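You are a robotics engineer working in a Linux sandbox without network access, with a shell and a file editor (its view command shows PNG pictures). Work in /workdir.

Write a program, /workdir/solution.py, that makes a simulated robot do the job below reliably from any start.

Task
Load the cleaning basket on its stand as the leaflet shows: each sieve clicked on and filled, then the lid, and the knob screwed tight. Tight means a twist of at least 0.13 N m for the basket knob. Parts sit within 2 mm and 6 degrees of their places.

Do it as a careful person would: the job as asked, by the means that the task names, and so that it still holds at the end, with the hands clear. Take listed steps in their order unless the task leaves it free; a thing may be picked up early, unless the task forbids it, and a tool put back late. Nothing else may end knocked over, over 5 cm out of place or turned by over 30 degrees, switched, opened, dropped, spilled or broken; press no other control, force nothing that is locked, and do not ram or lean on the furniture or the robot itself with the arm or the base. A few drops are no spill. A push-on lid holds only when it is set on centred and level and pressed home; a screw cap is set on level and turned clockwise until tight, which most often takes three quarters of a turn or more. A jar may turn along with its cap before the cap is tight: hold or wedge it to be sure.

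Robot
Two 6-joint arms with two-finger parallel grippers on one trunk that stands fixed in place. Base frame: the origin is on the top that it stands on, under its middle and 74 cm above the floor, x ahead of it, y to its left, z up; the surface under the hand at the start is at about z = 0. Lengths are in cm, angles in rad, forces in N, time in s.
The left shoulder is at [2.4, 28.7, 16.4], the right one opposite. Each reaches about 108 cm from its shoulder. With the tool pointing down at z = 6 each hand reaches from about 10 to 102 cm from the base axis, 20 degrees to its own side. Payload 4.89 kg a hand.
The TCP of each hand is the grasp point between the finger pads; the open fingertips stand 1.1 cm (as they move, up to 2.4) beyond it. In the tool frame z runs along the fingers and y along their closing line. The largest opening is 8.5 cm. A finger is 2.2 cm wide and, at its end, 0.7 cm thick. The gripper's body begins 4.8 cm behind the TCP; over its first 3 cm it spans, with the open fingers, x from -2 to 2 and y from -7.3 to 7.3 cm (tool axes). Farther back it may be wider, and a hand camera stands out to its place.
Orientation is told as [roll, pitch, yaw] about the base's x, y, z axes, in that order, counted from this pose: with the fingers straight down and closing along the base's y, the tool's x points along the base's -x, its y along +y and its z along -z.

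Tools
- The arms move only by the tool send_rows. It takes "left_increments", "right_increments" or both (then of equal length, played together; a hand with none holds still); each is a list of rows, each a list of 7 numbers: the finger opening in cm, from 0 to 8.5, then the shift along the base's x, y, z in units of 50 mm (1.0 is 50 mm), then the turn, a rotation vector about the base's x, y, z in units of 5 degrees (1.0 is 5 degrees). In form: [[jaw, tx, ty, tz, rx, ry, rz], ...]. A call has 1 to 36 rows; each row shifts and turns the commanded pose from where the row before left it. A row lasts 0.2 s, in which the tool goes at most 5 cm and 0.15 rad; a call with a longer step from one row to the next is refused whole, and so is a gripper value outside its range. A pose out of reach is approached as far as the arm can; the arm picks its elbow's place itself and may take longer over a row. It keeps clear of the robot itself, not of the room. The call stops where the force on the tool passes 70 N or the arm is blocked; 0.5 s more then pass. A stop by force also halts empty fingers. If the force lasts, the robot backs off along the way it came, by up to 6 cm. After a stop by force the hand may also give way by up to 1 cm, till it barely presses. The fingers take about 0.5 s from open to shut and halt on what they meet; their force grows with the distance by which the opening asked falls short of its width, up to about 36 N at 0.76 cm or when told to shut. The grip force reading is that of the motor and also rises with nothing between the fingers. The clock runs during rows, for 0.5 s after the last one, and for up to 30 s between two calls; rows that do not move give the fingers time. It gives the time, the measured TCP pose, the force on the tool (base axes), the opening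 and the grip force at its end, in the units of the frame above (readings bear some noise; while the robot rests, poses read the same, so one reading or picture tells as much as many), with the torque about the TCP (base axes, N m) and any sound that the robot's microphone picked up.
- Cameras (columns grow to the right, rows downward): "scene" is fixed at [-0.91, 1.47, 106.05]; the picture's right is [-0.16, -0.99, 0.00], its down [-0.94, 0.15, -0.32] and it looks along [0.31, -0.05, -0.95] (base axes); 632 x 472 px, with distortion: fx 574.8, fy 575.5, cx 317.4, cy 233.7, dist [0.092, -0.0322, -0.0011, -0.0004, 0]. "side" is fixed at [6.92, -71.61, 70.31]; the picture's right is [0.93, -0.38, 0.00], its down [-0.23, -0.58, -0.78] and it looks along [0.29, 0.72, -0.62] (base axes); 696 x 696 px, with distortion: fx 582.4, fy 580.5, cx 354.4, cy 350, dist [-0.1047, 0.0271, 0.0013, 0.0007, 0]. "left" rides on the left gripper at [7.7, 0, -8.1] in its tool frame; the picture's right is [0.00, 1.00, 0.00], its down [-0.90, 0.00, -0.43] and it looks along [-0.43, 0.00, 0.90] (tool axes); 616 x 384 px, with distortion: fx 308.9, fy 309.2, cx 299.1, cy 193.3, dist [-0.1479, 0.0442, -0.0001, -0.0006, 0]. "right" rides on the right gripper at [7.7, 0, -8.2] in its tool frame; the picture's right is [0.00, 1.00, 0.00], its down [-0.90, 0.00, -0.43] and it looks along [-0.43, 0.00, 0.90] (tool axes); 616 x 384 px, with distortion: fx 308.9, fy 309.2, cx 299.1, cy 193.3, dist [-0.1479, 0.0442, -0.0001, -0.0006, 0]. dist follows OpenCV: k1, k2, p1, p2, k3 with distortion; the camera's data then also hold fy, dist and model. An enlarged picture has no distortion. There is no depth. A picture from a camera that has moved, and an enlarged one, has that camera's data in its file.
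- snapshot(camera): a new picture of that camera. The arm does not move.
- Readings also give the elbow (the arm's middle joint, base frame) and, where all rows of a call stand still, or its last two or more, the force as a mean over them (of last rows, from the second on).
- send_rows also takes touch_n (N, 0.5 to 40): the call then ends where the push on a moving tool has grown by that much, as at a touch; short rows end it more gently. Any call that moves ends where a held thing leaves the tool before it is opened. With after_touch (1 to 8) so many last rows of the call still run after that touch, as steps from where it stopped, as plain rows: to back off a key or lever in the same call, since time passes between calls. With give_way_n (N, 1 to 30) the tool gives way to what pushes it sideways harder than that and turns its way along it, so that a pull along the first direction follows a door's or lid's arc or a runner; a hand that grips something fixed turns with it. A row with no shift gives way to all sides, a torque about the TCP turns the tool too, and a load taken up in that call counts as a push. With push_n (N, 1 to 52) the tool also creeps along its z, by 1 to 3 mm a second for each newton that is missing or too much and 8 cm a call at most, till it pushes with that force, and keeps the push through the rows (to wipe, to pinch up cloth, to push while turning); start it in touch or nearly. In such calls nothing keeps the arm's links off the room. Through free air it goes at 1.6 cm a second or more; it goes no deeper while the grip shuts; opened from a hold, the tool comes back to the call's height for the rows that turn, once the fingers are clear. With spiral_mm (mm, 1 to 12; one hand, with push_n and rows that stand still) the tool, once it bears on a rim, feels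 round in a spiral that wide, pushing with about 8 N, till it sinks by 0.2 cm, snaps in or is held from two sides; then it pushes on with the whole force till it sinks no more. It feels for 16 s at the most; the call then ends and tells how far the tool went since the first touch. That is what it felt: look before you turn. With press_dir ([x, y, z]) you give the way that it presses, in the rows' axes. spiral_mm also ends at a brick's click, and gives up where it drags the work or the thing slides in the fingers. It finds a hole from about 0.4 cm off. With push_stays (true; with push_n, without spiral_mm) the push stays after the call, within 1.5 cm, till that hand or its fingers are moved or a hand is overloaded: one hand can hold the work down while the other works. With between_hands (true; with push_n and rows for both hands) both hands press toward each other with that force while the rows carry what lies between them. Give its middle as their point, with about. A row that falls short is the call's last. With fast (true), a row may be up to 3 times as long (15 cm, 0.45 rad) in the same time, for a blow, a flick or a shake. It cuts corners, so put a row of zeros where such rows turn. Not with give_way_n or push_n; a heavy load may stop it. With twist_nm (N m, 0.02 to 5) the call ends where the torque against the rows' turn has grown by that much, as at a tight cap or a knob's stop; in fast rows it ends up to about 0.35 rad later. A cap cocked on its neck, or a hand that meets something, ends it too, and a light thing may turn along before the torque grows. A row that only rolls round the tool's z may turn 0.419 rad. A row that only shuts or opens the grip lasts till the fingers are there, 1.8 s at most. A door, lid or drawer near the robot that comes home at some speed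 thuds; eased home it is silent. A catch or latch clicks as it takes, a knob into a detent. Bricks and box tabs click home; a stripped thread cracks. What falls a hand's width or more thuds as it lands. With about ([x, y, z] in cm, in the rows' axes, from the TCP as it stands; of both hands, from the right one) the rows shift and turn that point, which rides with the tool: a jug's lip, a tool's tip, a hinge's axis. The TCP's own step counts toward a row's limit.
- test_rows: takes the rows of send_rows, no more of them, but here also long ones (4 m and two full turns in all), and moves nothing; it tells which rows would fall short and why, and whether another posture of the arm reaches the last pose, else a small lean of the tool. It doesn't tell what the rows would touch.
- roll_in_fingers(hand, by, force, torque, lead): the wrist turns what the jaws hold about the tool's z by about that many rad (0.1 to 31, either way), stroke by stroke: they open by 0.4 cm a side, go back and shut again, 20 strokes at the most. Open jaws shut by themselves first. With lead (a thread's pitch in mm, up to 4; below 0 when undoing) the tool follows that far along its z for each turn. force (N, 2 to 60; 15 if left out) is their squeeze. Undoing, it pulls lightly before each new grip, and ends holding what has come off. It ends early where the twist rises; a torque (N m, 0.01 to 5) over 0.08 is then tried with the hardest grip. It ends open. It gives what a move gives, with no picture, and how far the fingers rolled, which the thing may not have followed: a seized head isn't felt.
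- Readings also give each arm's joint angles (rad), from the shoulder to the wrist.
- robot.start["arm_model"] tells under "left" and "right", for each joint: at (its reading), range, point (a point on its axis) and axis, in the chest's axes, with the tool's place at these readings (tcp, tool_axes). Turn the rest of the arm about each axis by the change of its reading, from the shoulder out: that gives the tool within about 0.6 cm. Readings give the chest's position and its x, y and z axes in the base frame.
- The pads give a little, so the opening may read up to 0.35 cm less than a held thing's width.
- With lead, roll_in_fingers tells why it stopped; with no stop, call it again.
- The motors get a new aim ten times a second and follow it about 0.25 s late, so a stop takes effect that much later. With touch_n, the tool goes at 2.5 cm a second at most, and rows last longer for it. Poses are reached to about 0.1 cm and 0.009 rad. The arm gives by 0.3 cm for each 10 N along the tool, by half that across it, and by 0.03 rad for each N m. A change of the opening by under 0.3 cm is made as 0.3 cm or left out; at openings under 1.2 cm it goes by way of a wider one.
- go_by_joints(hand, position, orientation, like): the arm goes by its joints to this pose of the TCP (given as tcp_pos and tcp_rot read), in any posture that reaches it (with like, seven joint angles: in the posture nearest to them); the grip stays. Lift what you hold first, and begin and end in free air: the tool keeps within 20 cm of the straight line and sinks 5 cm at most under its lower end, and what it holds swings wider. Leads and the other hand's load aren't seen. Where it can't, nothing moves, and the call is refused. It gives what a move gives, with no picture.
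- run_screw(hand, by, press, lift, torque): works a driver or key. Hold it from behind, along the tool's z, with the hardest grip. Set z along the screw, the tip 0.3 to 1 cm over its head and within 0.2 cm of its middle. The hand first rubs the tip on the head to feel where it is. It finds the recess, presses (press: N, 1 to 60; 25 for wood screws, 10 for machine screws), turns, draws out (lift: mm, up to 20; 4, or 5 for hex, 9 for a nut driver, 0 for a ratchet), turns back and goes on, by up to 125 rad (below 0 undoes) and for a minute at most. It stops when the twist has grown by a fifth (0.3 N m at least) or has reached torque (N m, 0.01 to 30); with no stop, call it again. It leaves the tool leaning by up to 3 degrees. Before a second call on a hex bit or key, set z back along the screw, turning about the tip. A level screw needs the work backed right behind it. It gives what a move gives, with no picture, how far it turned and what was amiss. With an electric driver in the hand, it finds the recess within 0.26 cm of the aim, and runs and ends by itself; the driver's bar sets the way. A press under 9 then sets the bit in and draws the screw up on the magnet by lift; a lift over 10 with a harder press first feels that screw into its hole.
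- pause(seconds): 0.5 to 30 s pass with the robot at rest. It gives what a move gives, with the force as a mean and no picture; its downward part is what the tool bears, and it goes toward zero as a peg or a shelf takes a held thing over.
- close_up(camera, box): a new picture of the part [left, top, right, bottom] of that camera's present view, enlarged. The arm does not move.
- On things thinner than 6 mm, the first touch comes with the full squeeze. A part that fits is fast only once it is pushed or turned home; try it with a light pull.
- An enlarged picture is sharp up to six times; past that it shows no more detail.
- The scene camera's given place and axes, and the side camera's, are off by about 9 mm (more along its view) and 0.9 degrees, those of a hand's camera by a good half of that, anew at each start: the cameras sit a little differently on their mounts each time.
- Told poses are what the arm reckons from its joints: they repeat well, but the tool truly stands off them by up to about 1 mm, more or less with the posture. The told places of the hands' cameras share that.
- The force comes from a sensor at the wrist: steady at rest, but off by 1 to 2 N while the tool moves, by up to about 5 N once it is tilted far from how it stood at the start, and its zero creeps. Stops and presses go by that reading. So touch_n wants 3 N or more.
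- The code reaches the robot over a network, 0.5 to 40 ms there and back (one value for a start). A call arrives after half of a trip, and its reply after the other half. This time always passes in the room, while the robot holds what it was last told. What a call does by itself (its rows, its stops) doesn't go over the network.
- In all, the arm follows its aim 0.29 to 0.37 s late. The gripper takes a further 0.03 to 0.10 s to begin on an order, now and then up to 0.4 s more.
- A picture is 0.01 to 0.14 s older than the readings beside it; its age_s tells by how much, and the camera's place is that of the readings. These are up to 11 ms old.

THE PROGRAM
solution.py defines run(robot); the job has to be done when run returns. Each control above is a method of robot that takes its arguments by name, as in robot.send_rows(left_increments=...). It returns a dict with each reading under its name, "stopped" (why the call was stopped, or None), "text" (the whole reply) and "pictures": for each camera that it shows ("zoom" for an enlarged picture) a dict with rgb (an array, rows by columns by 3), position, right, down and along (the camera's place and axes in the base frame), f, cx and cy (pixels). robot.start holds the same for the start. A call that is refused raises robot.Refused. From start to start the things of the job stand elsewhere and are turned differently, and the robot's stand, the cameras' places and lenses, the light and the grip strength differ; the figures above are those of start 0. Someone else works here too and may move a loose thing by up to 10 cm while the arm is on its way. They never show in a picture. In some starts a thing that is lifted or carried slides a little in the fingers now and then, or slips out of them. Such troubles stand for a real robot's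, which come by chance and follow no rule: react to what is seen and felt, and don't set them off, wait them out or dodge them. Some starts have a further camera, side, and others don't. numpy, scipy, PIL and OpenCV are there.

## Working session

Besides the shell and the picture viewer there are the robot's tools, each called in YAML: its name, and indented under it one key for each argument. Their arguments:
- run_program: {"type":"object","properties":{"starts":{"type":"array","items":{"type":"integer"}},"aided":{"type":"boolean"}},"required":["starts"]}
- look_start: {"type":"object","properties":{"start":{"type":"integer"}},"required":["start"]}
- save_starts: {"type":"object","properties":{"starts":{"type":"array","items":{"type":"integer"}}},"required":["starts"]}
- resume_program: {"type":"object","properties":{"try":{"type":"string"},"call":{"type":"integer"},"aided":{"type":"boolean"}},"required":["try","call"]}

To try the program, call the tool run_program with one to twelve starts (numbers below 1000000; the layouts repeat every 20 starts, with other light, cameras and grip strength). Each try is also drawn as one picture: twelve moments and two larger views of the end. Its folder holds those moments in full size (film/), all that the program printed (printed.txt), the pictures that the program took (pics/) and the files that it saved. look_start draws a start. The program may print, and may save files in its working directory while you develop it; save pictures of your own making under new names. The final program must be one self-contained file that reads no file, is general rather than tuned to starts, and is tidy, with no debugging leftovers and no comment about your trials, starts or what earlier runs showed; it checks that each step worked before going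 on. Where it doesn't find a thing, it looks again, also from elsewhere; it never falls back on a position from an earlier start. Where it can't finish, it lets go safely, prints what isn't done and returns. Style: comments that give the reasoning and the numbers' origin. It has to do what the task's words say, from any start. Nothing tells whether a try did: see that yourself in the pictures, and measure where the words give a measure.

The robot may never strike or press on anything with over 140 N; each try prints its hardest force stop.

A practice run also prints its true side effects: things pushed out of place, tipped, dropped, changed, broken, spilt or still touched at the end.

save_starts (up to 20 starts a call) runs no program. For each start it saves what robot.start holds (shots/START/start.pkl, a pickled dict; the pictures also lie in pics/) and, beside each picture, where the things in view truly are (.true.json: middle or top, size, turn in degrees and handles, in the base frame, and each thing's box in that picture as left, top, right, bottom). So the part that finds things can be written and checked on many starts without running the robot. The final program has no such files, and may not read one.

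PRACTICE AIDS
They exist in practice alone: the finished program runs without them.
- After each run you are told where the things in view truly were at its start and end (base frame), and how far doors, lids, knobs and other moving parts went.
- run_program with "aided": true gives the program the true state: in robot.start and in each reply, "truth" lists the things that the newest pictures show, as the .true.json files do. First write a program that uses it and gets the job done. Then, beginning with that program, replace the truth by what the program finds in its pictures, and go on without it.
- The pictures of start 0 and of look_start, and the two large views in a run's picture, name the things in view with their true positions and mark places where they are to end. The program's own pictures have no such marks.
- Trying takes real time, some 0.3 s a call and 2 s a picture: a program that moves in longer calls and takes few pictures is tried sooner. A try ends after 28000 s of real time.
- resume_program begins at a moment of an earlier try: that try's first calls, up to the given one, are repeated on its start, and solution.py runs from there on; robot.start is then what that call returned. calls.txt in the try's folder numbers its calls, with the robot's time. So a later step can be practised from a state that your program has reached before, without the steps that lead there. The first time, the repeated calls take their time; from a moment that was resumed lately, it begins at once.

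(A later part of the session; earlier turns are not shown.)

```bash
cd /workdir && cat src/a_head* src/b_geom* src/c_parts* src/d_view*
```

```text
"""Load the cleaning basket on its stand and screw its knob tight.

The leaflet's order: red sieve, three steel cases, yellow sieve, three gold
bezels, blue sieve, three copper covers, gauze lid, knob.

Every part is round, so each is described by the circles of its edges.  The
hand cameras are first calibrated on the fixed stand.  Then each part is found,
gripped, measured in the fingers, set on its seat and checked there; a step that
did not work is begun again from a fresh look.

Lengths are in cm, angles in rad, forces in N, all in the robot's base frame.
"""
from dataclasses import dataclass, field, replace
from typing import NamedTuple

import cv2
import numpy as np
from scipy.fft import fft2, ifft2
from scipy.ndimage import distance_transform_edt, gaussian_filter1d, maximum_filter
from scipy.optimize import least_squares
from scipy.spatial.transform import Rotation

UP = np.array([0.0, 0.0, 1.0])
LEVEL = np.zeros(3)
THIRD = 2 * np.pi / 3


# ------------------------------------------------------------------ geometry

def turn(vector):
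    """Rotation matrix of a rotation vector."""
    return Rotation.from_rotvec(vector).as_matrix()


def heading(angle):
    """Level unit vector(s) at the given angle(s) from the base's x."""
    angle = np.asarray(angle, float)
    return np.stack([np.cos(angle), np.sin(angle), 0 * angle], -1)


def wrap(angle, period=2 * np.pi):
    """The angle's equivalent that lies nearest to zero."""
    return (angle + period / 2) % period - period / 2


def at_height(point, z):
    return np.array([point[0], point[1], z], float)


def apart(a, b):
    """Distance between two points as seen from above."""
    return float(np.hypot(a[0] - b[0], a[1] - b[1]))


def lean_of(axis):
    """The level rotation vector that tips the vertical onto the given axis."""
    side = np.cross(UP, axis)
    size = np.linalg.norm(side)
    return side * np.arctan2(size, axis[2]) / max(size, 1e-9)


def square(middle, cells, pitch):
    """A level grid of places, so many cells to each side of its middle."""
    return middle + pitch * np.stack(np.mgrid[-cells:cells + 1, -cells:cells + 1, :1], -1)[:, :, 0]


def tool_axes(yaw, lean=LEVEL):
    """The tool's axes (columns): pointing down, turned by yaw, then leaned."""
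    return turn(lean) @ turn(yaw * UP) @ np.diag([-1.0, 1.0, -1.0])


def tip_reach(opening):
    """How far the fingertips stand beyond the TCP; they swing on an arc."""
    return float(np.interp(opening, [0, 2, 3, 4, 5, 6, 8.5],
                           [2.40, 2.43, 2.37, 2.26, 2.12, 1.90, 1.10]))


class Pose(NamedTuple):
    """Where the TCP is, and how the tool is turned and leaned there."""
    place: np.ndarray
    yaw: float = 0.0
    lean: np.ndarray = LEVEL

    @property
    def axes(self):
        return tool_axes(self.yaw, self.lean)

    @property
    def leaning(self):
        return np.linalg.norm(self.lean) > 0.1

    def at(self, place):
        return self._replace(place=place)

    def back(self, distance):
        """This pose drawn back along the fingers."""
        return self.at(self.place - distance * self.axes[:, 2])

    def above(self, height):
        """This pose raised to at least a height."""
        return self.at(at_height(self.place, max(self.place[2], height)))

    def clear(self, height):
        """This pose drawn back along the fingers to at least a height."""
        return self.back(max(height - self.place[2], 0) / -self.axes[2, 2])


# --------------------------------------------------------------------- parts

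def ring_marks(*circles):
    """Points and tangents of circles (radius, height) about a seat on the x axis."""
    angles = np.arange(48) * np.pi / 24
    points = [radius * heading(angles) + [SEAT_RADIUS, 0, height] for radius, height in circles]
    return np.concatenate(points), np.tile(heading(angles + np.pi / 2), (len(circles), 1))


def lug_marks(bar, top):
    """Points and tangents on a case's spring bar and on the tops of its two lugs, at these heights."""
    ends = np.array([((x, -0.65, bar), (x, 0.65, bar)) for x in (1.735, 1.87)]
                    + [((1.45, y, top), (1.85, y, top)) for y in (-0.97, -0.78, 0.78, 0.97)])
    points = np.linspace(ends[:, 0], ends[:, 1], 12, axis=1)
    ways = ends[:, 1] - ends[:, 0]
    return points.reshape(-1, 3), np.repeat(ways / np.linalg.norm(ways, axis=1)[:, None], 12, 0)


@dataclass(frozen=True, eq=False)
class Kind:
    """The shape of a part, with heights counted from the face that it lies on."""
    name: str
    circles: tuple      # edges: radius, height, and 'all' or the half that shows
    radius: float
    height: float
    tint: tuple = ()    # a ring (radius, height) and its colour: log R/G, log B/G
    width: float = 0.0  # of the place where it is gripped
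    tips: float = 0.0   # height of the fingertips in that grip
    marks: tuple = ()   # edges that show how it is turned ...
    folds: int = 1      # ... and how often they repeat round the axis
    pegs: tuple = ()    # radius and height of a sieve's three seats

    def __eq__(self, other):
        """A part is of the same kind whichever way up it lies."""
        return self.name == other.name


SEAT_RADIUS = 3.1  # the sieves' seats and the stand's screws lie this far out
SIEVE_EDGES = ((5.35, 2.09, 'all'), (5.62, 2.08, 'all'), (0.84, 2.33, 'all'))

STAND = Kind('stand', ((4.2, 0.06, 'near'), (4.17, 0.87, 'far'), (4.06, 1.02, 'near'),
                       (1.37, 2.2, 'all'), (0.36, 3.0, 'all')),
             4.2, 3.0, marks=ring_marks((0.35, 1.02)), folds=3)
# A sieve is held by its hub, with the tips above its pegs.
RED = Kind('red sieve', SIEVE_EDGES + ((0.36, 3.13, 'all'),), 5.65, 3.1, (5.49, 2.09, 0.85, -0.1),
           1.68, 1.58, ring_marks((1.0, 1.4)), 3, (1.2, 1.4))
YELLOW = replace(RED, name='yellow sieve', tint=(5.49, 2.09, 0.2, -1.05),
                 marks=ring_marks((1.12, 1.2)), pegs=(1.32, 1.2))
BLUE = replace(RED, name='blue sieve', circles=SIEVE_EDGES + ((0.21, 4.42, 'all'),), height=4.4,
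               tint=(5.49, 2.09, -0.33, 0.45), marks=ring_marks((1.93, 0.7), (1.62, 0.55)), pegs=(1.93, 0.7))
LID = Kind('gauze lid', ((5.35, 0.27, 'all'), (5.62, 0.3, 'all'), (1.1, 1.09, 'far'), (0.34, 1.09, 'all')),
           5.65, 1.1, (5.49, 0.3, 0.0, 0.0), 2.2, 0.43)
# A case is held by the ends of its lugs, which squares it up with the pads.
CASE = Kind('steel case', ((1.375, 0.82, 'all'), (1.54, 0.82, 'all'), (1.315, 0.75, 'far'),
                           (1.605, 0.74, 'near'), (1.605, 0.05, 'near'), (1.315, 0.03, 'far')),
            2.15, 0.85, (1.45, 0.82, 0.0, 0.05), 3.92, 0.12, lug_marks(0.33, 0.54), 2)
# A bezel and a cover have only 0.3 cm of upright side, so the tips reach past it.
BEZEL = Kind('gold bezel', ((1.44, 0.5, 'all'), (1.632, 0.5, 'all'), (1.74, 0.37, 'all'), (1.74, 0.0, 'near')),
             1.75, 0.5, (1.54, 0.5, 0.18, -0.41), 3.45, -0.18)
COVER = Kind('copper cover', ((1.54, 0.32, 'all'), (1.533, 0.05, 'near'), (0.896, 0.49, 'all'), (0.965, 0.5, 'all')),
             1.55, 0.5, (1.2, 0.45, 0.31, -0.27), 3.05, -0.18)
KNOB = Kind('basket knob', ((1.30, 1.53, 'all'), (0.83, 1.72, 'all'), (0.9, 1.56, 'near'), (1.33, 0.48, 'near')),
            1.35, 1.72, (1.1, 1.53, 0.18, -0.67), 2.67, 0.5)
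# The small parts wait on the posts of a wooden board, each round a spigot.
POST_HEIGHT = 1.6
POSTS = [Kind('post', ((size, 0.23, 'all'), (size + 0.07, 0, 'near'), (size + 0.32, 0, 'all'),
                       (size + 0.35, -0.75, 'near')), size + 0.35, 0.23) for size in (1.14, 1.26)]
DISCS = (RED, YELLOW, BLUE, LID)
SMALL = (CASE, BEZEL, COVER, KNOB)
# A small part that falls may land upside down.  These are their undersides.
UPTURNED = (replace(CASE, marks=lug_marks(0.52, 0.63)),
            replace(BEZEL, circles=((1.745, 0.5, 'all'), (1.5, 0.5, 'all'), (1.445, 0.42, 'far'),
                                    (1.43, 0.05, 'far'), (1.73, 0.12, 'near')), tint=(1.62, *BEZEL.tint[1:])),
            replace(COVER, circles=((1.54, 0.47, 'all'), (1.525, 0.16, 'near'))),
            replace(KNOB, circles=((1.3, 1.25, 'all'), (0.9, 1.27, 'near'), (0.88, 1.6, 'near'), (0.41, 1.65, 'all'),
                                   (1.33, 0.18, 'near')), tint=(1.1, 1.25, *KNOB.tint[2:]), tips=0.3))
THREEFOLD = (CASE, BEZEL, COVER)  # there are three of each of these, and one of the others


def faces(kind):
    """The shapes that a part can show, the right way up first."""
    return [face for face in DISCS + SMALL + UPTURNED if face == kind]


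@dataclass(eq=False)
class Thing:
    """A part at a pose: the middle of its underside, its lean and its turn."""
    kind: Kind
    base: np.ndarray
    lean: np.ndarray = field(default_factory=LEVEL.copy)
    bearing: float = 0.0
    match: float = 0.0  # share of its edges that the picture showed

    @property
    def tilt(self):
        return float(np.linalg.norm(self.lean))

    @property
    def upturned(self):
        return self.kind is not faces(self.kind)[0]

    @property
    def on_post(self):
        return self.kind in THREEFOLD and abs(self.base[2] - POST_HEIGHT) < 0.3 and self.tilt < 0.1

    @property
    def tipped(self):
        """Its lean, where that is more than a measure's own error."""
        return self.lean if self.tilt > 0.06 else LEVEL


# ------------------------------------------------------------------ pictures

class View:
    """A picture together with the pose and lens of the camera that took it."""

    def __init__(self, picture, origin, axes, tool):
        # The square root evens out the contrast of dim and of bright edges.
        self.rgb = np.asarray(picture['rgb'])
        self.img = cv2.GaussianBlur(16 * np.sqrt(self.rgb.astype(np.float32)), (0, 0), 0.9)
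        self.origin, self.axes = origin, axes
        self.tool = tool  # TCP, tool axes and opening of the hand that carries the camera
        self.screens = []  # middles of the sieves' floors and rims that may hide something
        self.focal = np.array([picture['f'], picture.get('fy') or picture['f']], float)
        self.centre = np.array([picture['cx'], picture['cy']], float)
        dist = picture.get('dist')
        self.dist = np.zeros(5) if dist is None else np.asarray(dist, float)
        self.size = np.array(self.rgb.shape[1::-1], float)

    def project(self, points):
        """Pixel places of points; what is far outside the view lands outside."""
        local = (points - self.origin) @ self.axes.T
        depth = np.maximum(local[..., 2], 0.1)
        x, y = local[..., 0] / depth, local[..., 1] / depth
        k1, k2, p1, p2, k3 = self.dist
        r2 = np.minimum(x * x + y * y, 2.5)
        gain = 1 + r2 * (k1 + r2 * (k2 + r2 * k3))
        return np.stack([x * gain + 2 * p1 * x * y + p2 * (r2 + 2 * x * x),
                         y * gain + 2 * p2 * x * y + p1 * (r2 + 2 * y * y)],
                        -1) * self.focal + self.centre

    def scale(self, point):
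        """Pixels per cm at a point."""
        return self.focal[0] / max((point - self.origin) @ self.axes[2], 1.0)

    def sees(self, points):
        """Which points lie in the picture, and not behind a finger or the basket."""
        pixels = self.project(points)
        seen = np.all((pixels > 2) & (pixels < self.size - 3), -1)
        for middle in self.screens:
            t = (middle[2] - points[..., 2:]) / (self.origin[2] - points[..., 2:])
            crossing = points + t * (self.origin - points)
            seen &= (t[..., 0] < 0) | (np.linalg.norm(crossing - middle, axis=-1) > RED.radius)
        tcp, axes, opening = self.tool
        eye, ray = (self.origin - tcp) @ axes, (points - self.origin) @ axes
        # The fingers fill |x| < 1.1 and |y| > opening / 2 of the tool frame.
        # Find where the line of sight first gets into both.
        t = np.maximum((eye[0] - 1.15) / np.maximum(-ray[..., 0], 1e-6),
                       (opening / 2 - 0.08) / np.maximum(np.abs(ray[..., 1]), 1e-6))
        hit = eye + t[..., None] * ray
        behind = (t < 1) & (hit[..., 2] < tip_reach(opening) + 0.1)
        return seen & ~(behind & ((hit[..., 0] > -1.15) | (hit[..., 2] < -1.5)))

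    def sample(self, pixels, img=None):
        """Colours at pixel places given as rows by columns by 2."""
        return cv2.remap(self.img if img is None else img, pixels.astype(np.float32),
                         None, cv2.INTER_LINEAR, borderMode=cv2.BORDER_REPLICATE)

    def colour(self, points):
        """Median colour (0 to 255) of those of the points that are in sight."""
        points = points[self.sees(points)]
        if len(points) == 0:
            return np.zeros(3)
        return (np.median(self.sample(self.project(points)[None])[0], 0) / 16) ** 2

    def across(self, points, tangents):
        """Pixel places of points on a curve, and the curve's normals there."""
        pixels = self.project(points)
        along = self.project(points + 0.01 * tangents) - pixels
        along /= np.linalg.norm(along, axis=-1, keepdims=True) + 1e-12
        return pixels, np.stack([along[..., 1], -along[..., 0]], -1)

    def edginess(self, points, tangents):
        """Near 1 where an edge runs right on the curve, 0 on blank or busy ground."""
        pixels, normal = self.across(points, tangents)
        step = max(1.0, 0.02 * self.scale(points.reshape(-1, 3).mean(0)))

        def rise(way, aside=0):
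            middle = pixels + aside * step * normal
            return ((self.sample(middle + step * way) - self.sample(middle - step * way)) ** 2).sum(-1)

        over, along = rise(normal), rise(normal[..., ::-1] * [-1, 1])
        steepest = np.maximum(over, np.maximum(rise(normal, -1.5), rise(normal, 1.5)))
        return (over - along) / (steepest + along + 4 * GRAIN ** 2) * self.sees(points)

    def edges(self, points, tangents, width):
        """The best edge within about `width` of each point: places, normals, weights."""
        pixels, normal = self.across(points, tangents)
        sigma = max(1.2, width * self.scale(points.mean(0)))
        steps = np.arange(-int(2.5 * sigma) - 3, int(2.5 * sigma) + 4)
        line = self.sample(pixels[:, None] + steps[:, None] * normal[:, None])
        rise = np.linalg.norm(line[:, 2:] - line[:, :-2], axis=-1)
        before, here, after = rise[:, :-2], rise[:, 1:-1], rise[:, 2:]
        steps = steps[2:-2]
        merit = ((here >= after) & (here > before)) * here ** 2 / (here ** 2 + 4 * GRAIN ** 2)
        merit = merit * np.exp(-0.5 * (steps / sigma) ** 2)
        best = np.arange(len(points)), merit.argmax(1)
        bend = np.minimum(before[best] - 2 * here[best] + after[best], -1e-6)
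        shift = steps[best[1]] + np.clip(0.5 * (before[best] - after[best]) / bend, -0.5, 0.5)
        return pixels + shift[:, None] * normal, normal, merit[best] * self.sees(points)


GRAIN = 1.8  # slope (levels a pixel) that the pictures' grain alone can make


def outline(view, circles, base, lean):
    """Points and tangents on those arcs of a part's circles that face the view."""
    eye = (view.origin - base) @ turn(lean)
    facing = np.arctan2(eye[1], eye[0])
    points, tangents = [], []
    for radius, height, side in circles:
        count = int(np.clip(36 * np.sqrt(radius), 16, 90))
        if side == 'all':
            angles = facing + np.arange(count) * 2 * np.pi / count
        else:
            angles = facing + np.linspace(-1.3, 1.3, count // 2) + (np.pi if side == 'far' else 0)
        points.append(radius * heading(angles) + height * UP)
        tangents.append(heading(angles + np.pi / 2))
    return np.concatenate(points), np.concatenate(tangents)


def edge_field(view, grid, pitch):
    """The edges of the picture laid onto a grid: cosine and sine of twice their angle."""
    finer = view.scale(grid.reshape(-1, 3).mean(0)) * pitch
    img = cv2.GaussianBlur(view.img, (0, 0), 0.5 * finer) if finer > 1.5 else view.img
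    flat = view.sample(view.project(grid), img)
    gx, gy = (cv2.Sobel(flat, cv2.CV_32F, *order, scale=1 / 8) for order in ((0, 1), (1, 0)))
    # Measured against the steepest slope nearby, faint edges count as much as
    # strong ones, and each stays thin.
    steepest = cv2.dilate((gx * gx + gy * gy).sum(-1), np.ones((3, 3)))
    norm = view.sees(grid) / (steepest + (GRAIN * min(finer, 1.0)) ** 2)
    return [(part.sum(-1) * norm).astype(np.float32) for part in (gx * gx - gy * gy, 2 * gx * gy)]


def circle_score(view, circle, middle, tipped, cells, pitch):
    """How well a circle fits the picture at each place of a square grid in its plane."""
    radius, height, side = circle
    rim = int(radius / pitch) + 3
    grid = middle + square(height * UP, cells + rim, pitch) @ tipped.T
    x, y = np.mgrid[-rim:rim + 1, -rim:rim + 1] * pitch
    angle = np.arctan2(y, x)
    ring = np.exp(-0.5 * ((np.hypot(x, y) - radius) / (0.5 * pitch)) ** 2)
    if side != 'all':
        ring *= (heading(angle) @ ((view.origin - middle) @ tipped)) * (1 if side == 'near' else -1) > 0
    return sum(cv2.filter2D(slopes, -1, (ring * wave(2 * angle) / ring.sum()).astype(np.float32))
               for slopes, wave in zip(edge_field(view, grid, pitch), (np.cos, np.sin)))[rim:-rim, rim:-rim]


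def detect(views, circles, middle, half, pitch, least, lean=LEVEL):
    """Places within `half` of `middle`, in one plane with it, where a part with these
    circles shows: a list of (score, place), best first."""
    cells, tipped = int(half / pitch), turn(lean)
    shares = [np.sqrt(radius) * (1.0 if side == 'all' else 0.5) for radius, _, side in circles]
    score = sum(share * circle_score(view, circle, middle, tipped, cells, pitch)
                for circle, share in zip(circles, shares) for view in views) / sum(shares) / len(views)
    peak = score == maximum_filter(score, int(2.0 / pitch) | 1)
    found = [(float(score[i, j]), middle + pitch * tipped @ [i - cells, j - cells, 0])
             for i, j in np.argwhere(peak & (score > least))]
    return sorted(found, key=lambda item: -item[0])


def fit(views, circles, base, slack, widths, lean=LEVEL):
    """Draw a part's circles onto the edges that lie within each of the widths in turn.

    `slack` tells how far x, y, z and the two leans may be from the guess.
    Returns the middle of the part's base, its lean and how well it matches."""
    guess = np.r_[base, lean[0], lean[1]]
    pose = guess.copy()

    def placed(pose, points):
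        return points @ turn([pose[3], pose[4], 0]).T + pose[:3]

    def misses(pose):
        offs = [(((view.project(placed(pose, points)) - pixels) * normal).sum(1) / view.scale(base), weight)
                for view, points, _, pixels, normal, weight in drawn]
        # In units of 0.1 cm for one point, as neighbouring points err alike.
        return np.concatenate([weight * off / np.sqrt(1 + np.abs(off) / (0.4 * width)) / 0.1
                               for off, weight in offs] + [(pose - guess) / slack])

    for width in widths:
        drawn = []
        for view in views:
            points, tangents = outline(view, circles, pose[:3], [*pose[3:], 0])
            tangents = tangents @ turn([*pose[3:], 0]).T
            drawn.append((view, points, tangents, *view.edges(placed(pose, points), tangents, width)))
        pose = least_squares(misses, pose, x_scale=slack, max_nfev=15).x
    match = np.mean([view.edginess(placed(pose, points)[None], tangents[None]).sum()
                     / max(view.sees(placed(pose, points)).sum(), len(points) / 2)
                     for view, points, tangents, *_ in drawn])
    return pose[:3], np.array([pose[3], pose[4], 0]), float(match)
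```

```bash
cd /workdir && cat src/e_find* src/f_hand*
```

```text
def bearing_of(views, kind, base, lean):
    """How a part is turned about its axis."""
    angles = np.radians(np.arange(0, 360, 0.5))
    spins = turn(lean) @ turn(angles[:, None] * UP)
    points, tangents = (np.einsum('aij,nj->ani', spins, part) for part in kind.marks)
    points = points + base
    shown = sum(view.edginess(points, tangents) for view in views).sum(1).reshape(kind.folds, -1).sum(0)
    seen = sum(1 * view.sees(points) for view in views).sum(1).reshape(kind.folds, -1).sum(0)
    return float(angles[gaussian_filter1d(shown / np.maximum(seen, points.shape[1]), 2, mode='wrap').argmax()])


def measure(views, kind, near, half, depth, lean=LEVEL, tilt=0.1):
    """The pose of a part that shows within `half` of a place, and within `depth`
    of its height and `tilt` of a lean.  Its size in a picture tells how far off it is."""
    sight = near + kind.height / 2 * UP - np.mean([view.origin for view in views], 0)
    # A small part has edges only 0.07 cm apart, which takes the finest grid.
    pitch = max(0.07 if kind.radius > 3 else 0.05 if half > 1 else 0.025, half / 60)
    # From one height to the next its outline grows by under half a cell.
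    steps = int(np.ceil(depth / (min(0.013, 0.26 * pitch) * abs(sight[2]))))
    places = [found for rise in np.linspace(-depth, depth, 2 * steps + 1)
              for found in detect(views, kind.circles, near + sight * rise / sight[2], half, pitch, 0.05, lean)[:1]]
    places.sort(key=lambda found: -found[0])
    widths = min(pitch, 0.05) * np.array([1.2, 1.0, 0.7, 0.7])
    fits = [fit(views, kind.circles, place, (1, 1, depth, tilt, tilt), widths, lean) for _, place in places[:3]]
    base, lean, match = max(fits, key=lambda found: found[2], default=(near, lean, 0.0))
    return Thing(kind, base, lean, bearing_of(views, kind, base, lean) if kind.marks else 0.0, match)


def cast(view, points, height):
    """Where the lines of sight to points cross a height, as x + iy."""
    rays = points - view.origin
    return (view.origin + rays * (height - view.origin[2]) / rays[:, 2:]) @ [1, 1j, 0]


def is_free(kind, bases, others):
    """Whether parts with their bases at these places would stay out of other parts.
    One of the same kind still gives a fair match from 1 cm over it."""
    free = np.ones(bases.shape[:-1], bool)
    for other in others:
        off, rim = bases - other.base, other.kind.circles[0][1]
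        over = 1.5 if other.kind == kind else max(0.8 * rim, rim - 0.15)
        free &= (np.hypot(off[..., 0], off[..., 1]) > 0.7 * other.kind.radius) | (off[..., 2] > over)
    return free


def aslant(views, kind, middle, others):
    """For each lean up to 0.8 rad, the best place for a part whose base lies within its
    radius of `middle`, or over it: score, base and lean."""
    pitch, cells, size = max(kind.circles)[0] / 22, 22, 52
    grids = np.array([square(middle + (z + kind.height / 2) * UP, size, pitch)
                      for z in np.arange(0, 1.6 + 0.6 * kind.radius, 1.5 * pitch)])
    fields = [np.array([edge_field(view, grid, pitch) for grid in grids]) for view in views]
    spectra = [fft2(field[:, 0] + 1j * field[:, 1]) for field in fields]
    inner = np.s_[:, size - cells:size + cells + 1, size - cells:size + cells + 1]
    bases = grids[inner] - kind.height / 2 * UP
    free, centre = is_free(kind, bases, others), grids[len(grids) // 2, size, size]
    for ring in range(6):
        for angle in np.linspace(0, 2 * np.pi, max(6 * ring, 1), endpoint=False):
            lean, total = 0.15 * ring * heading(angle), 0
            for view, spectrum in zip(views, spectra):
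                # The part's outline as this view casts it onto a level grid.
                points, tangents = outline(view, kind.circles, centre, lean)
                points, ahead = (cast(view, centre + (part - kind.height / 2 * UP) @ turn(lean).T, centre[2])
                                 for part in (points, points + 0.01 * tangents))
                cell = np.round((points - centre @ [1, 1j, 0]) / pitch)
                kernel = np.zeros(spectrum.shape[1:], np.complex64)
                np.add.at(kernel, (cell.real.astype(int), cell.imag.astype(int)),
                          -np.exp(2j * np.angle(ahead - points)) / len(points))
                total = total + spectrum * fft2(kernel).conj()
            score = ifft2(total).real[inner] * free
            base = bases.reshape(-1, 3)[score.argmax()] + kind.height / 2 * (UP - turn(lean) @ UP)
            yield score.max(), base, lean


def distinct(things, count):
    """The first so many things that differ from each other in place or lean."""
    kept = []
    for thing in things:
        if len(kept) < count and all(np.linalg.norm(thing.base - other.base) / thing.kind.radius
                                     + np.linalg.norm(thing.lean - other.lean) > 0.25 for other in kept):
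            kept.append(thing)
    return kept


def stray(views, kind, middle, others):
    """The best match for a part that lies anyhow within about 5 cm of a place."""
    def drawn(thing, shift=LEVEL, tip=LEVEL):
        base, lean, match = fit(views, kind.circles, thing.base + shift, (1, 1, 1, 0.3, 0.3),
                                kind.radius ** 0.5 * np.array([0.06, 0.04, 0.03]), thing.lean + tip)
        return Thing(kind, base, lean, 0.0, match)

    def best_first(things):
        things = [thing if is_free(kind, thing.base, others) else replace(thing, match=0.0) for thing in things]
        return sorted(things, key=lambda thing: -merit(views, thing))

    tiles = square(middle, int(kind in SMALL), 2 * max(kind.circles)[0]).reshape(-1, 3)
    found = sorted((found for tile in tiles for found in aslant(views, kind, tile, others)), key=lambda item: -item[0])
    things = best_first(drawn(thing) for thing in distinct([Thing(kind, *pose) for _, *pose in found], 30))
    # A ring's many edges let a fit settle on the wrong ones, so it is shaken a few times.
    for _ in range(2):
        shaken = [drawn(thing, rise * UP, 0.12 * heading(angle)) for thing in distinct(things, 2)
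                  for angle in np.arange(4) * np.pi / 2 for rise in (-0.15, 0.15)]
        things = best_first(things[:3] + shaken)
    # The views tell little of a flat part's lean, so in doubt it counts as level.
    tilted = measure(views, kind, things[0].base, 0.2, 0.1, things[0].lean)
    return best_first([replace(tilted, match=tilted.match - 0.04),
                       measure(views, kind, tilted.base, 1.1, 1.0, tilt=0.05)])[0]


def hue(view, thing, radius, height):
    """The colour on a circle about a thing's axis, less its brightness: log R/G, log B/G."""
    ring = (radius * heading(np.arange(40) * np.pi / 20) + height * UP) @ turn(thing.lean).T
    red, green, blue = np.log(view.colour(thing.base + ring) + 3)
    return np.array([red - green, blue - green])


def off_colour(view, thing):
    """How far a part's colour is from that of its kind."""
    return float(np.linalg.norm(hue(view, thing, *thing.kind.tint[:2]) - thing.kind.tint[2:]))


def merit(views, thing):
    """How well a measured part agrees with its kind in outline and colour."""
    return thing.match - 0.4 * min(off_colour(view, thing) for view in views)


def evidence(views, thing):
    """How strongly the views speak for a measured shape.  Unlike its merit this grows with
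    the number of edges that show, so it tells a face with many from one with few."""
    total = -50 * off_colour(views[0], thing)
    for view in views:
        parts = [outline(view, thing.kind.circles, thing.base, thing.lean)]
        for fold in range(thing.kind.folds if thing.kind.marks else 0):
            spin = turn((thing.bearing + 2 * np.pi * fold / thing.kind.folds) * UP)
            parts.append([part @ spin.T for part in thing.kind.marks])
        points, tangents = (np.concatenate(part) @ turn(thing.lean).T for part in zip(*parts))
        # An edge that is there scores 0.6 or more, one that isn't about 0.1.
        total += view.edginess((points + thing.base)[None], tangents[None]).sum()
        total -= 0.35 * view.sees(points + thing.base).sum()
    return total


def is_post(view, ring):
    """Whether what looks like a ring is an empty post of the board: of one colour
    throughout, and better matched by a post's edges.  Two of those are all that the
    plain underside of a cover needs, so its match counts for less."""
    if np.linalg.norm(hue(view, ring, *ring.kind.tint[:2]) - hue(view, ring, 0.6, 0.2)) > 0.15:
        return False
    sight = ring.base - view.origin
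    shoulder = ring.base + sight * (POST_HEIGHT - ring.base[2]) / sight[2]
    best = max(measure([view], post, shoulder, 1.1, 0.3).match for post in POSTS)
    return best > ring.match - 0.15 * (ring.kind == COVER)


def recognise(view, kinds, near, half, depth, lean=LEVEL, tilt=0.05):
    """What, of these kinds, best matches the thing near a place."""
    things = [measure([view], kind, near, half, depth, lean, tilt) for kind in kinds]
    trace('      recognise', near, [(t.kind.name[:6], round(t.match, 2), round(evidence([view], t))) for t in things], max(things, key=lambda t: t.match).base)
    return max(things, key=lambda thing: evidence([view], thing))


def is_clear(views, thing, least):
    """Whether a measured part truly is one of its kind.  Only their colours, 0.9 apart,
    tell the sieves from each other; glare may bleach a metal part by nearly that much."""
    off = min(off_colour(view, thing) for view in views)
    postlike = thing.kind in THREEFOLD and thing.kind is not COVER and thing.base[2] < POST_HEIGHT + 0.5
    return (thing.match > least and off < (0.5 if thing.kind in DISCS else 0.85)
            and not (postlike and is_post(views[0], thing)))


# ---------------------------------------------------------------------- arms

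class Setback(Exception):
    """A step went wrong in a way that a fresh attempt may put right."""


class Rig:
    """The robot, its latest readings and what it has heard."""

    def __init__(self, robot):
        self.robot = robot
        self.readings = dict(robot.start)
        self.heard = ''

    def call(self, name, **arguments):
        reply = getattr(self.robot, name)(**arguments)
        self.readings.update(reply)
        self.heard += f" {reply.get('heard') or ''}"
        return reply

    @property
    def clicked(self):
        """Whether a sieve was heard to snap on, and not to pop off since."""
        return self.heard.rfind('snap') > self.heard.rfind('pop')


def told_pose(picture):
    """A camera's place and axes as told with its picture."""
    u, _, vt = np.linalg.svd(np.array([picture['right'], picture['down'], picture['along']], float))
    return np.array(picture['position'], float), u @ vt


class Hand:
    """One arm with its gripper and its camera."""

    STEP, TWIST = 4.5, 0.14  # per row; the robot allows 5 cm and 0.15 rad
    CRUISE = 17.0            # at this height the tips pass over the full basket, even leaning

    def __init__(self, rig, side):
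        self.rig, self.side = rig, side
        self.sign = 1 if side == 'left' else -1
        self.jaw = 8.5
        self.rest = Pose(np.array([36.0, 34.0 * self.sign, 28.0]))
        # To pass a part on, the hands lie level and face each other, their closing lines crossed.
        # Straight across the robot both wrists would be singular, so they meet on a slant.
        self.meeting = Pose(np.array([32.0, -14.0, 24.0]), -np.pi / 3 + np.pi / 2 * (side == 'left'),
                            lean_of(-self.sign * heading(-np.pi / 3)))
        self.plain = rig.robot.start['pictures'][side]
        origin, axes = told_pose(self.plain)
        self.eye = (origin - self.pos) @ self.axes  # the camera in the tool frame
        self.eye_axes = axes @ self.axes
        self.stand = None  # each arm has its own small errors, so its own reckoning of it

    def read(self, name):
        return np.array(self.rig.readings[f'{self.side}_{name}'], float)

    @property
    def pos(self):
        return self.read('tcp_pos')

    @property
    def axes(self):
        return Rotation.from_euler('xyz', self.read('tcp_rot')).as_matrix() @ tool_axes(0)

    @property
    def pose(self):
        lean = lean_of(-self.axes[:, 2])
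        back = turn(-lean) @ self.axes[:, 0]
        middle = self.easy_yaw(self.pos)
        return Pose(self.pos, middle + wrap(np.arctan2(-back[1], -back[0]) - middle), lean)

    @property
    def width(self):
        return float(self.read('grip_width'))

    def easy_yaw(self, place):
        """The yaw at which the wrist is mid-range: the bearing from the shoulder."""
        return float(np.arctan2(place[1] - 28.7 * self.sign, max(place[0] - 2.4, 3.0)))

    def row(self, shift=LEVEL, twist=LEVEL):
        return [float(self.jaw), *(float(value) / 5 for value in shift),
                *(float(np.degrees(value)) / 5 for value in twist)]

    def rows(self, poses, step=STEP, twist=TWIST):
        """Rows that lead from the measured pose through the given ones."""
        rows = []
        for start, end in zip([self.pose, *poses], poses):
            leg = end.place - start.place
            first, last = np.r_[start.yaw, start.lean], np.r_[end.yaw, end.lean]
            count = int(np.ceil(max(np.linalg.norm(leg) / step, np.linalg.norm(last - first) / twist)))
            frames = [tool_axes(angles[0], angles[1:]) for angles in np.linspace(first, last, count + 1)]
            rows += [self.row(leg / count, Rotation.from_matrix(b @ a.T).as_rotvec())
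                     for a, b in zip(frames, frames[1:])]
        return rows

    def send(self, rows, **options):
        for first in range(0, len(rows), 36):
            reply = self.rig.call('send_rows', **{f'{self.side}_increments': rows[first:first + 36]},
                                  **options)
            if reply['stopped']:
                break
        return reply

    def reaches(self, poses):
        """Whether the arm can follow these poses; nothing moves.  It has to stay a hand's and a
        camera's width from where the other hand rests, and keep its wrist, 22 cm behind the
        fingers, from leaning over the leaflet."""
        if any(apart(pose.place, self.rest.place * [1, -1, 1]) < 19 or pose.back(22).place[0] > self.stand[0] + 30
               for pose in poses):
            return False
        reply = self.rig.robot.test_rows(**{f'{self.side}_increments': self.rows(poses, 30.0, 0.8)})
        return f'{self.side} hand would fall short' not in reply

    def go(self, *poses, step=STEP):
        """Move through free air, and come to rest so that a picture is sharp."""
        stopped = self.send(self.rows(poses, step) + [self.row()])['stopped']
        if np.linalg.norm(self.read('contact_force')) > 12:  # far more than the sensor errs by
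            raise Setback(f'the {self.side} hand is touching something')
        if not stopped and 0.3 < np.linalg.norm(self.pos - poses[-1].place) < 2.5:
            # Rows count from the commanded pose, which a push leaves deeper than the real one.
            stopped = self.send(self.rows(poses[-1:]) + [self.row()])['stopped']
        if stopped or np.linalg.norm(self.pos - poses[-1].place) > 0.6:
            raise Setback(f"the {self.side} hand did not arrive ({stopped or 'out of reach'})")

    def gate(self, height):
        """A place in the open at which the arm can turn its hand any way."""
        return np.array([28.0, 10.0 * self.sign, height])

    def route(self, goal):
        """Poses that take the empty hand over everything to a goal.  A leaning hand
        comes and goes along its fingers, as near its shoulder the arm has no other way."""
        here, there = self.pose.clear(self.CRUISE), goal.clear(self.CRUISE)
        if apart(here.place, there.place) < 8 and not (here.leaning or goal.leaning):
            return [here, there, goal]
        gate = self.gate(min(here.place[2], there.place[2]))
        return [here, *([here.at(gate)] if here.leaning else []), goal.at(gate), there, goal]

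    def travel(self, goal):
        self.go(*self.route(goal))

    def withdraw(self):
        """Get the empty hand up and clear from wherever it is."""
        force = self.read('contact_force')
        if np.linalg.norm(force) > 8:  # first give way to what it presses on
            self.send([self.row(2 * force / np.linalg.norm(force)), self.row()])
        self.send(self.rows([self.pose.clear(self.CRUISE)]) + [self.row()])
        if self.pos[2] < self.CRUISE - 1:
            self.feel(self.pose.at(self.gate(self.CRUISE + 5)), 2.0, 10)

    def settle(self, goal):
        """Work off the millimetre by which a move misses its goal."""
        for _ in range(3):
            miss = goal.place - self.pos
            if np.abs(miss).max() < 0.05:  # the joints stick by about this much
                break
            self.send([self.row(0.7 * miss)])

    def feel(self, goal, step, force):
        """Move to a goal but stop at a touch; tells by how much it fell short."""
        stopped = self.send(self.rows([goal], step) + [self.row()], touch_n=force)['stopped']
        short = float(np.linalg.norm(goal.place - self.pos))
        return short if stopped or short > 0.3 else 0.0

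    def grip(self, opening):
        self.jaw = opening
        self.send([self.row()] * 2)

    def view(self, picture):
        return View(picture, self.pos + self.axes @ self.eye, self.eye_axes @ self.axes.T,
                    (self.pos, self.axes, self.width))

    def look(self, place=None, half=None):
        """A view from this hand's camera, enlarged to `half` about a place if given."""
        if place is not None:
            lens = self.view(self.plain)
            middle, reach = lens.project(place), half * lens.scale(place)
            low = np.clip(middle - reach, 0, lens.size - 8)
            high = np.clip(middle + reach, low + 8, lens.size)
            if np.max((high - low) / lens.size) < 0.9:
                box = [int(value) for value in (*low, *high)]
                return self.view(self.rig.call('close_up', camera=self.side, box=box)['pictures']['zoom'])
        return self.view(self.rig.call('snapshot', camera=self.side)['pictures'][self.side])

    def calibrate(self, guess):
        """Find how the camera really sits on the hand, and where the stand is.

        The stand is fixed, so it must come out at one place from every pose.
        Turning the hand brings out the camera's offset, and changing the height
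        and the side its tilt.  Returns the bearing of the stand's screws."""
        sights = []
        self.travel(Pose(guess + 20 * UP))
        for offset, yaw in (((0, 0, 20), 0), ((3, 7, 14), 0), ((3, -7, 14), 0),
                            ((0, 0, 9), -1.2), ((0, 0, 9), 1.2), ((0, 0, 9), 0)):
            self.go(Pose(guess + offset, yaw))
            view = self.look(guess + UP, 6.5 if sights else 8.0)
            stand = measure([view], STAND, guess, 2.0 if sights else 3.5, 1.8, tilt=0.02)
            if stand.match > 0.5:
                sights.append((self.pos, self.axes, view.axes @ (stand.base - view.origin)))
                guess = at_height(stand.base, 0) if len(sights) == 1 else guess
            elif not sights:
                break
        if len(sights) < 5:
            raise Setback(f'the {self.side} camera did not make out the stand')

        def misses(x):
            axes = turn(x[3:6]) @ self.eye_axes
            off = [tcp + tool @ (self.eye + x[:3] + local @ axes) - at_height(x[6:], 0)
                   for tcp, tool, local in sights]
            # A sight is good to 0.03 cm; a mount is off by about 0.7 cm and 0.01 rad.
            return np.r_[np.concatenate(off) / 0.03, x[:3] / 0.7, x[3:6] / 0.01]

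        x = least_squares(misses, np.r_[np.zeros(6), guess[:2]], loss='soft_l1').x
        trace('calibrated', self.side, x, np.abs(misses(x)[:-6].reshape(-1, 3)).max(0) * 0.03)
        self.eye, self.eye_axes = self.eye + x[:3], turn(x[3:6]) @ self.eye_axes
        stand = measure([self.look(guess + UP, 6.5)], STAND, at_height(x[6:], 0), 0.5, 0.2)
        if stand.match < 0.5 or apart(stand.base, x[6:]) > 0.15:
            raise Setback(f'the {self.side} camera did not agree with itself')
        self.stand = at_height(x[6:], 0)
        return stand.bearing
```

```bash
cd /workdir && cat src/g_bench* src/h_grip*
```

```text
# --------------------------------------------------------------------- bench

class Bench:
    """What is known of the table: its loose parts, its bare ground, and the basket."""

    CELL = 0.4
    # The stretch of table that the two arms can work on.
    GRID = np.stack([*np.meshgrid(np.arange(3, 59, CELL), np.arange(-50, 50, CELL), indexing='ij'),
                     np.zeros((140, 250))], -1)

    def __init__(self):
        self.loose = []
        self.basket = []   # the stand, then all that is on it
        self.posts = []    # of the board, from which a part was taken
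        self.unclear = []  # places where something showed that was no level part
        self.bare = np.zeros(self.GRID.shape[:2], bool)
        self.touched = False  # whether anything was handled yet, and so may lie upside down

    @property
    def stand(self):
        return self.basket[0].base

    @property
    def top(self):
        return max(thing.base[2] + thing.kind.height for thing in self.basket)

    @property
    def discs(self):
        return [thing for thing in self.basket if thing.kind in DISCS]

    def holds(self, place):
        """Whether a place is in or over the basket."""
        return apart(place, self.stand) < RED.radius and place[2] > 2

    def within(self, place):
        """Whether a hand may go over a place: the leaflet leans from 21 cm behind the stand."""
        return place[0] < self.stand[0] + 20 and abs(place[1] - self.stand[1]) < 45

    def lacks(self, kind):
        """Whether a part of this kind is neither in the basket nor known to lie somewhere."""
        return sum(thing.kind == kind for thing in self.loose + self.basket) < (3 if kind in THREEFOLD else 1)

    def under(self, thing, margin):
        """The cells that a thing covers."""
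        return np.linalg.norm((self.GRID - thing.base)[..., :2], axis=-1) < thing.kind.radius + margin

    def note(self, thing):
        """Take in a part that was seen; it replaces what was thought to lie there."""
        self.loose = [known for known in self.loose if apart(known.base, thing.base) > 1.5
                      or abs(known.base[2] - thing.base[2]) > 0.4 and known.kind != thing.kind] + [thing]

    def forget(self, thing):
        self.loose = [known for known in self.loose if known is not thing]

    def look(self, hand, place=None, half=None):
        """A hand's view, with what the basket hides of the table marked as unseen."""
        view = hand.look(place, half)
        if place is None or not self.holds(place):
            view.screens = [disc.base + rise * UP for disc in self.discs for rise in (0, disc.kind.circles[0][1])]
        return view

    def survey(self, hand):
        """Note the level parts and the bare ground that a hand sees from where it is."""
        wide = self.look(hand)
        flat = wide.sample(wide.project(self.GRID), cv2.GaussianBlur(wide.img, (0, 0), 0.8))
        # The table's own mottling stays under 17 levels from cell to cell.
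        smooth = cv2.morphologyEx(flat, cv2.MORPH_GRADIENT, np.ones((3, 3))).max(-1) < 17
        self.bare = np.where(wide.sees(self.GRID), smooth, self.bare)
        middle = at_height(hand.pos + [8, 0, 0], 0)
        # Small parts lie on the table or on the posts of a board, 1.6 cm up.
        for kinds, height, depth in ((DISCS, 0.3, 0.5), (SMALL, 0.9, 1.1)):
            spots = sorted((found for kind in kinds if kind != YELLOW
                            for found in detect([wide], kind.circles, middle + height * UP, 30, 0.15, 0.24)),
                           key=lambda found: -found[0])
            for thing in [thing for thing in self.loose if thing.kind in kinds and thing.tilt < 0.1]:
                in_view = wide.sees(square(thing.base, 1, thing.kind.radius)).all()
                if in_view and not any(apart(spot, thing.base) < 1.2 for _, spot in spots):
                    self.forget(thing)
            done = [thing.base for thing in self.loose]
            for score, spot in spots:
                if not self.within(spot - [3, 0, 0]) or any(apart(spot, place) < 1.6 for place in done) or any(
                        apart(spot, thing.base) < 5.4 for thing in self.loose + self.basket
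                        if thing.kind.radius > 4):
                    continue
                view = self.look(hand, spot + UP, kinds[0].radius + 1.3)
                shapes = [face for kind in kinds for face in faces(kind)] if self.touched else kinds
                thing = recognise(view, shapes, spot, 1.2, depth)
                done.append(spot)
                # A level part shows two thirds of its edges or more, a tilted one about a third.
                if is_clear([view], thing, 0.6) and apart(thing.base, self.stand) > 5:
                    self.note(thing)
                    done.append(thing.base)
                elif thing.match > 0.25 and self.within(spot) and all(apart(spot, place) > 4 for place in self.unclear):
                    self.unclear.append(at_height(spot, 0))
        trace('survey', hand.side, [(t.kind.name, t.base.round(1).tolist()) for t in self.loose], len(self.unclear))

    def pick_out(self, views, kind, place):
        """Note a part of this kind if it shows in two views of a place, however it lies."""
        others = [thing for thing in self.loose + self.basket if thing.kind in (DISCS if kind in DISCS else SMALL)]
        found = []
        for face in faces(kind):
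            thing = stray(views, face, place, others if face is kind else others + self.posts)
            trace('stray', kind.name, thing.base, thing.lean, thing.match, merit(views, thing), evidence(views, thing), 'UPTURNED' * thing.upturned)
            # So wide a search always turns up something: on the board it matches by up to 0.5,
            # in the basket by less, as a plain underside by more.  Rings are alike, so their
            # colour has to agree too.
            least = 0.55 if thing.upturned else 0.4 if self.holds(thing.base) else 0.5
            if is_clear(views, thing, least) and (kind not in THREEFOLD or merit(views, thing) > least - 0.04):
                found.append(thing)
        if found:
            self.note(max(found, key=lambda thing: evidence(views, thing)))

    def free_spots(self, thing):
        """Places on the table with room for a part and the fingers, nearest first."""
        bare = self.bare.copy()
        for other in self.loose + self.basket:
            bare &= ~self.under(other, 0.5)
        room = distance_transform_edt(np.pad(bare, 1))[1:-1, 1:-1] * self.CELL
        spots = self.GRID[::4, ::4][room[::4, ::4] > max(thing.kind.radius + 0.8, 3.6)]
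        # The hand needs 13 cm from the basket's axis, whichever way it is turned.
        return sorted((spot for spot in spots if apart(spot, self.stand) > 13.5 and self.within(spot + [4, 0, 0])),
                      key=lambda spot: apart(spot, thing.base))

    def obstacles(self, but):
        """All that is known but one part, as upright cylinders: x, y, radius, top."""
        found = [(2.0, 0.0, 6.0, 100.0)]  # the robot's own trunk, with the bracket on its front
        for thing in self.loose + self.basket + self.posts:
            (x, y, z), kind = thing.base, thing.kind
            if thing is but:
                continue
            if kind.pegs:
                found.append((x, y, 0.84, z + kind.height))
                found += [(x + dx, y + dy, 0.4, z + 2.1) for dx, dy, _ in 5.3 * heading(np.arange(48) * np.pi / 24)]
                found += [(x + dx, y + dy, kind.pegs[0], z + kind.pegs[1])
                          for dx, dy, _ in SEAT_RADIUS * heading(thing.bearing + THIRD * np.arange(3))]
            elif kind in (STAND, LID):
                found += [(x, y, kind.radius, z + (1.0 if kind == STAND else 0.3)), (x, y, 1.3, z + kind.height)]
            else:
                found.append((x, y, kind.radius, z + kind.height + kind.radius * np.sin(thing.tilt)))
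        posts = [thing.base[:2] for thing in self.loose if thing.on_post] + [post.base[:2] for post in self.posts]
        if len(posts) > 4 and (but is None or but.base[2] < 0.8):
            # The edge of the board, which is 0.8 cm thick and reaches 3 cm beyond its posts.
            middle, size, angle = cv2.minAreaRect(np.float32(posts))
            corners = cv2.boxPoints((middle, np.add(size, 5.0), angle))
            found += [(x, y, 0.5, 0.8) for x, y in np.linspace(corners, np.roll(corners, 1, 0), 40).reshape(-1, 2)]
        return np.array(found)


def clearance(pose, opening, obstacles):
    """The least gap between the hand at a pose and the obstacles."""
    half, reach = opening / 2, tip_reach(opening)
    # The hand as balls in the tool frame: tips, fingers, links, body, camera.
    balls = np.array([(x, side * y, z, radius) for side in (1, -1) for x, y, z, radius in (
        (0.7, half + 0.35, reach - 0.4, 0.42), (-0.7, half + 0.35, reach - 0.4, 0.42),
        (0, half + 0.35, reach - 0.4, 0.42), (0, half + 0.7, 0.1, 1.0), (0, half + 1.7, -2.2, 1.8),
        (0, 4.8, -6.3, 2.4), (0, 0, -8.5, 3.9), (0, 0, -13, 4.2), (8.3, 0, -10, 3.2))])
    middles = pose.place + balls[:, :3] @ pose.axes.T
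    aside = np.linalg.norm(middles[:, None, :2] - obstacles[:, :2], axis=-1) - obstacles[:, 2]
    over = middles[:, None, 2] - obstacles[:, 3]
    return float((np.hypot(np.maximum(aside, 0), np.maximum(over, 0)) - balls[:, 3:]).min())


# --------------------------------------------------------------------- grips

class Grip(NamedTuple):
    """One way to take a part."""
    yaw: float
    pitch: float  # lean against the part's axis, about the closing line, the camera's side up
    width: float
    leeway: float = 0.25  # by which the shut fingers may miss that width

    @property
    def opening(self):
        return self.width + 0.95

    def pose(self, thing):
        """The tool's pose for this grip."""
        pose = Pose(LEVEL, self.yaw, thing.tipped + self.pitch * heading(self.yaw + np.pi / 2))
        # A leaning pad holds near its low corner, which then reaches little deeper.
        reach = tip_reach(self.width)
        tips = pose.axes @ [-0.7 * np.sign(self.pitch), 0, reach]
        place = thing.base + turn(thing.tipped) @ UP * thing.kind.tips - tips
        lowest = min((pose.axes @ [x, y, reach])[2] for x in (-1.1, 1.1) for y in (-self.width / 2, self.width / 2))
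        return pose.at(place).above(-0.05 - lowest)  # no lower than the table, as the arm reckons it

    def serves(self, kind):
        """Whether the part can go straight into the basket in this grip."""
        return self.pitch == 0 and self.width == kind.width

    def bother(self, thing):
        """What speaks against this grip: the need for a second one, an uncertain hold,
        and a finger at the low edge of a tilted part, where the ground stops it."""
        return (abs(self.pitch) + 3 * (not self.serves(thing.kind)) + 4 * self.leeway
                + 8 * abs(thing.tipped @ heading(self.yaw)))


def grips_for(thing):
    """All the grips that suit a part.  Near its own shoulder an arm can only reach
    the table with the tool leaning, and only at some yaws."""
    kind, yaws = thing.kind, np.arange(-2.4, 2.5, 0.2)
    ways = [(yaw, kind.width) for yaw in yaws]
    if kind == CASE:
        # Between its lugs the pads fit on its 3.2 cm ring within 0.35 rad of square.
        # At any other yaw they meet the lugs' corners and turn it as they shut.
        ways = [(thing.bearing + half_turns * np.pi + off, width) for half_turns in range(-3, 2)
                for off, width in ((np.pi / 2, kind.width), (0, 3.2), (-0.25, 3.2), (0.25, 3.2))]
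        ways += [(yaw, 4.05, 1.0) for yaw in yaws]
    grips = []
    for yaw, *hold in [way for way in ways if abs(way[0]) < 2.5]:
        upright = -thing.tipped @ heading(yaw + np.pi / 2)
        pitches = [0, 0.25, 0.45, 0.6, 0.8] + ([upright / 2, upright] if abs(upright) > 0.2 else [])
        grips += [Grip(yaw, pitch, *hold) for pitch in pitches if abs(pitch - upright) < 0.85]
    return grips


def bring(hand, thing, place, yaw, bearing=None):
    """The pose near a yaw that has the held part level at a place, and at a bearing
    if one is given; and the part as it will then be."""
    pose = hand.pose
    spin = yaw - pose.yaw
    if bearing is not None:
        spin += wrap(bearing - thing.bearing - spin, 2 * np.pi / thing.kind.folds)
    change = turn(spin * UP) @ turn(-thing.lean if thing.tilt > 0.04 else LEVEL)
    lean = lean_of(change @ -hand.axes[:, 2])
    return (Pose(place + change @ (pose.place - thing.base), pose.yaw + spin,
                 lean if np.linalg.norm(lean) > 0.02 else LEVEL),
            Thing(thing.kind, place, LEVEL, thing.bearing + spin))


def lookouts(place, height, yaw, pitch=0.0):
    """Two poses, 12 cm apart, from which the camera has a place in view clear of the fingers."""
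    side = heading(yaw + np.pi / 2)
    middle = Pose(place + 2.5 * heading(yaw), yaw, pitch * side).clear(height)
    return [middle.at(middle.place + 6 * side), middle.at(middle.place - 6 * side)]
```

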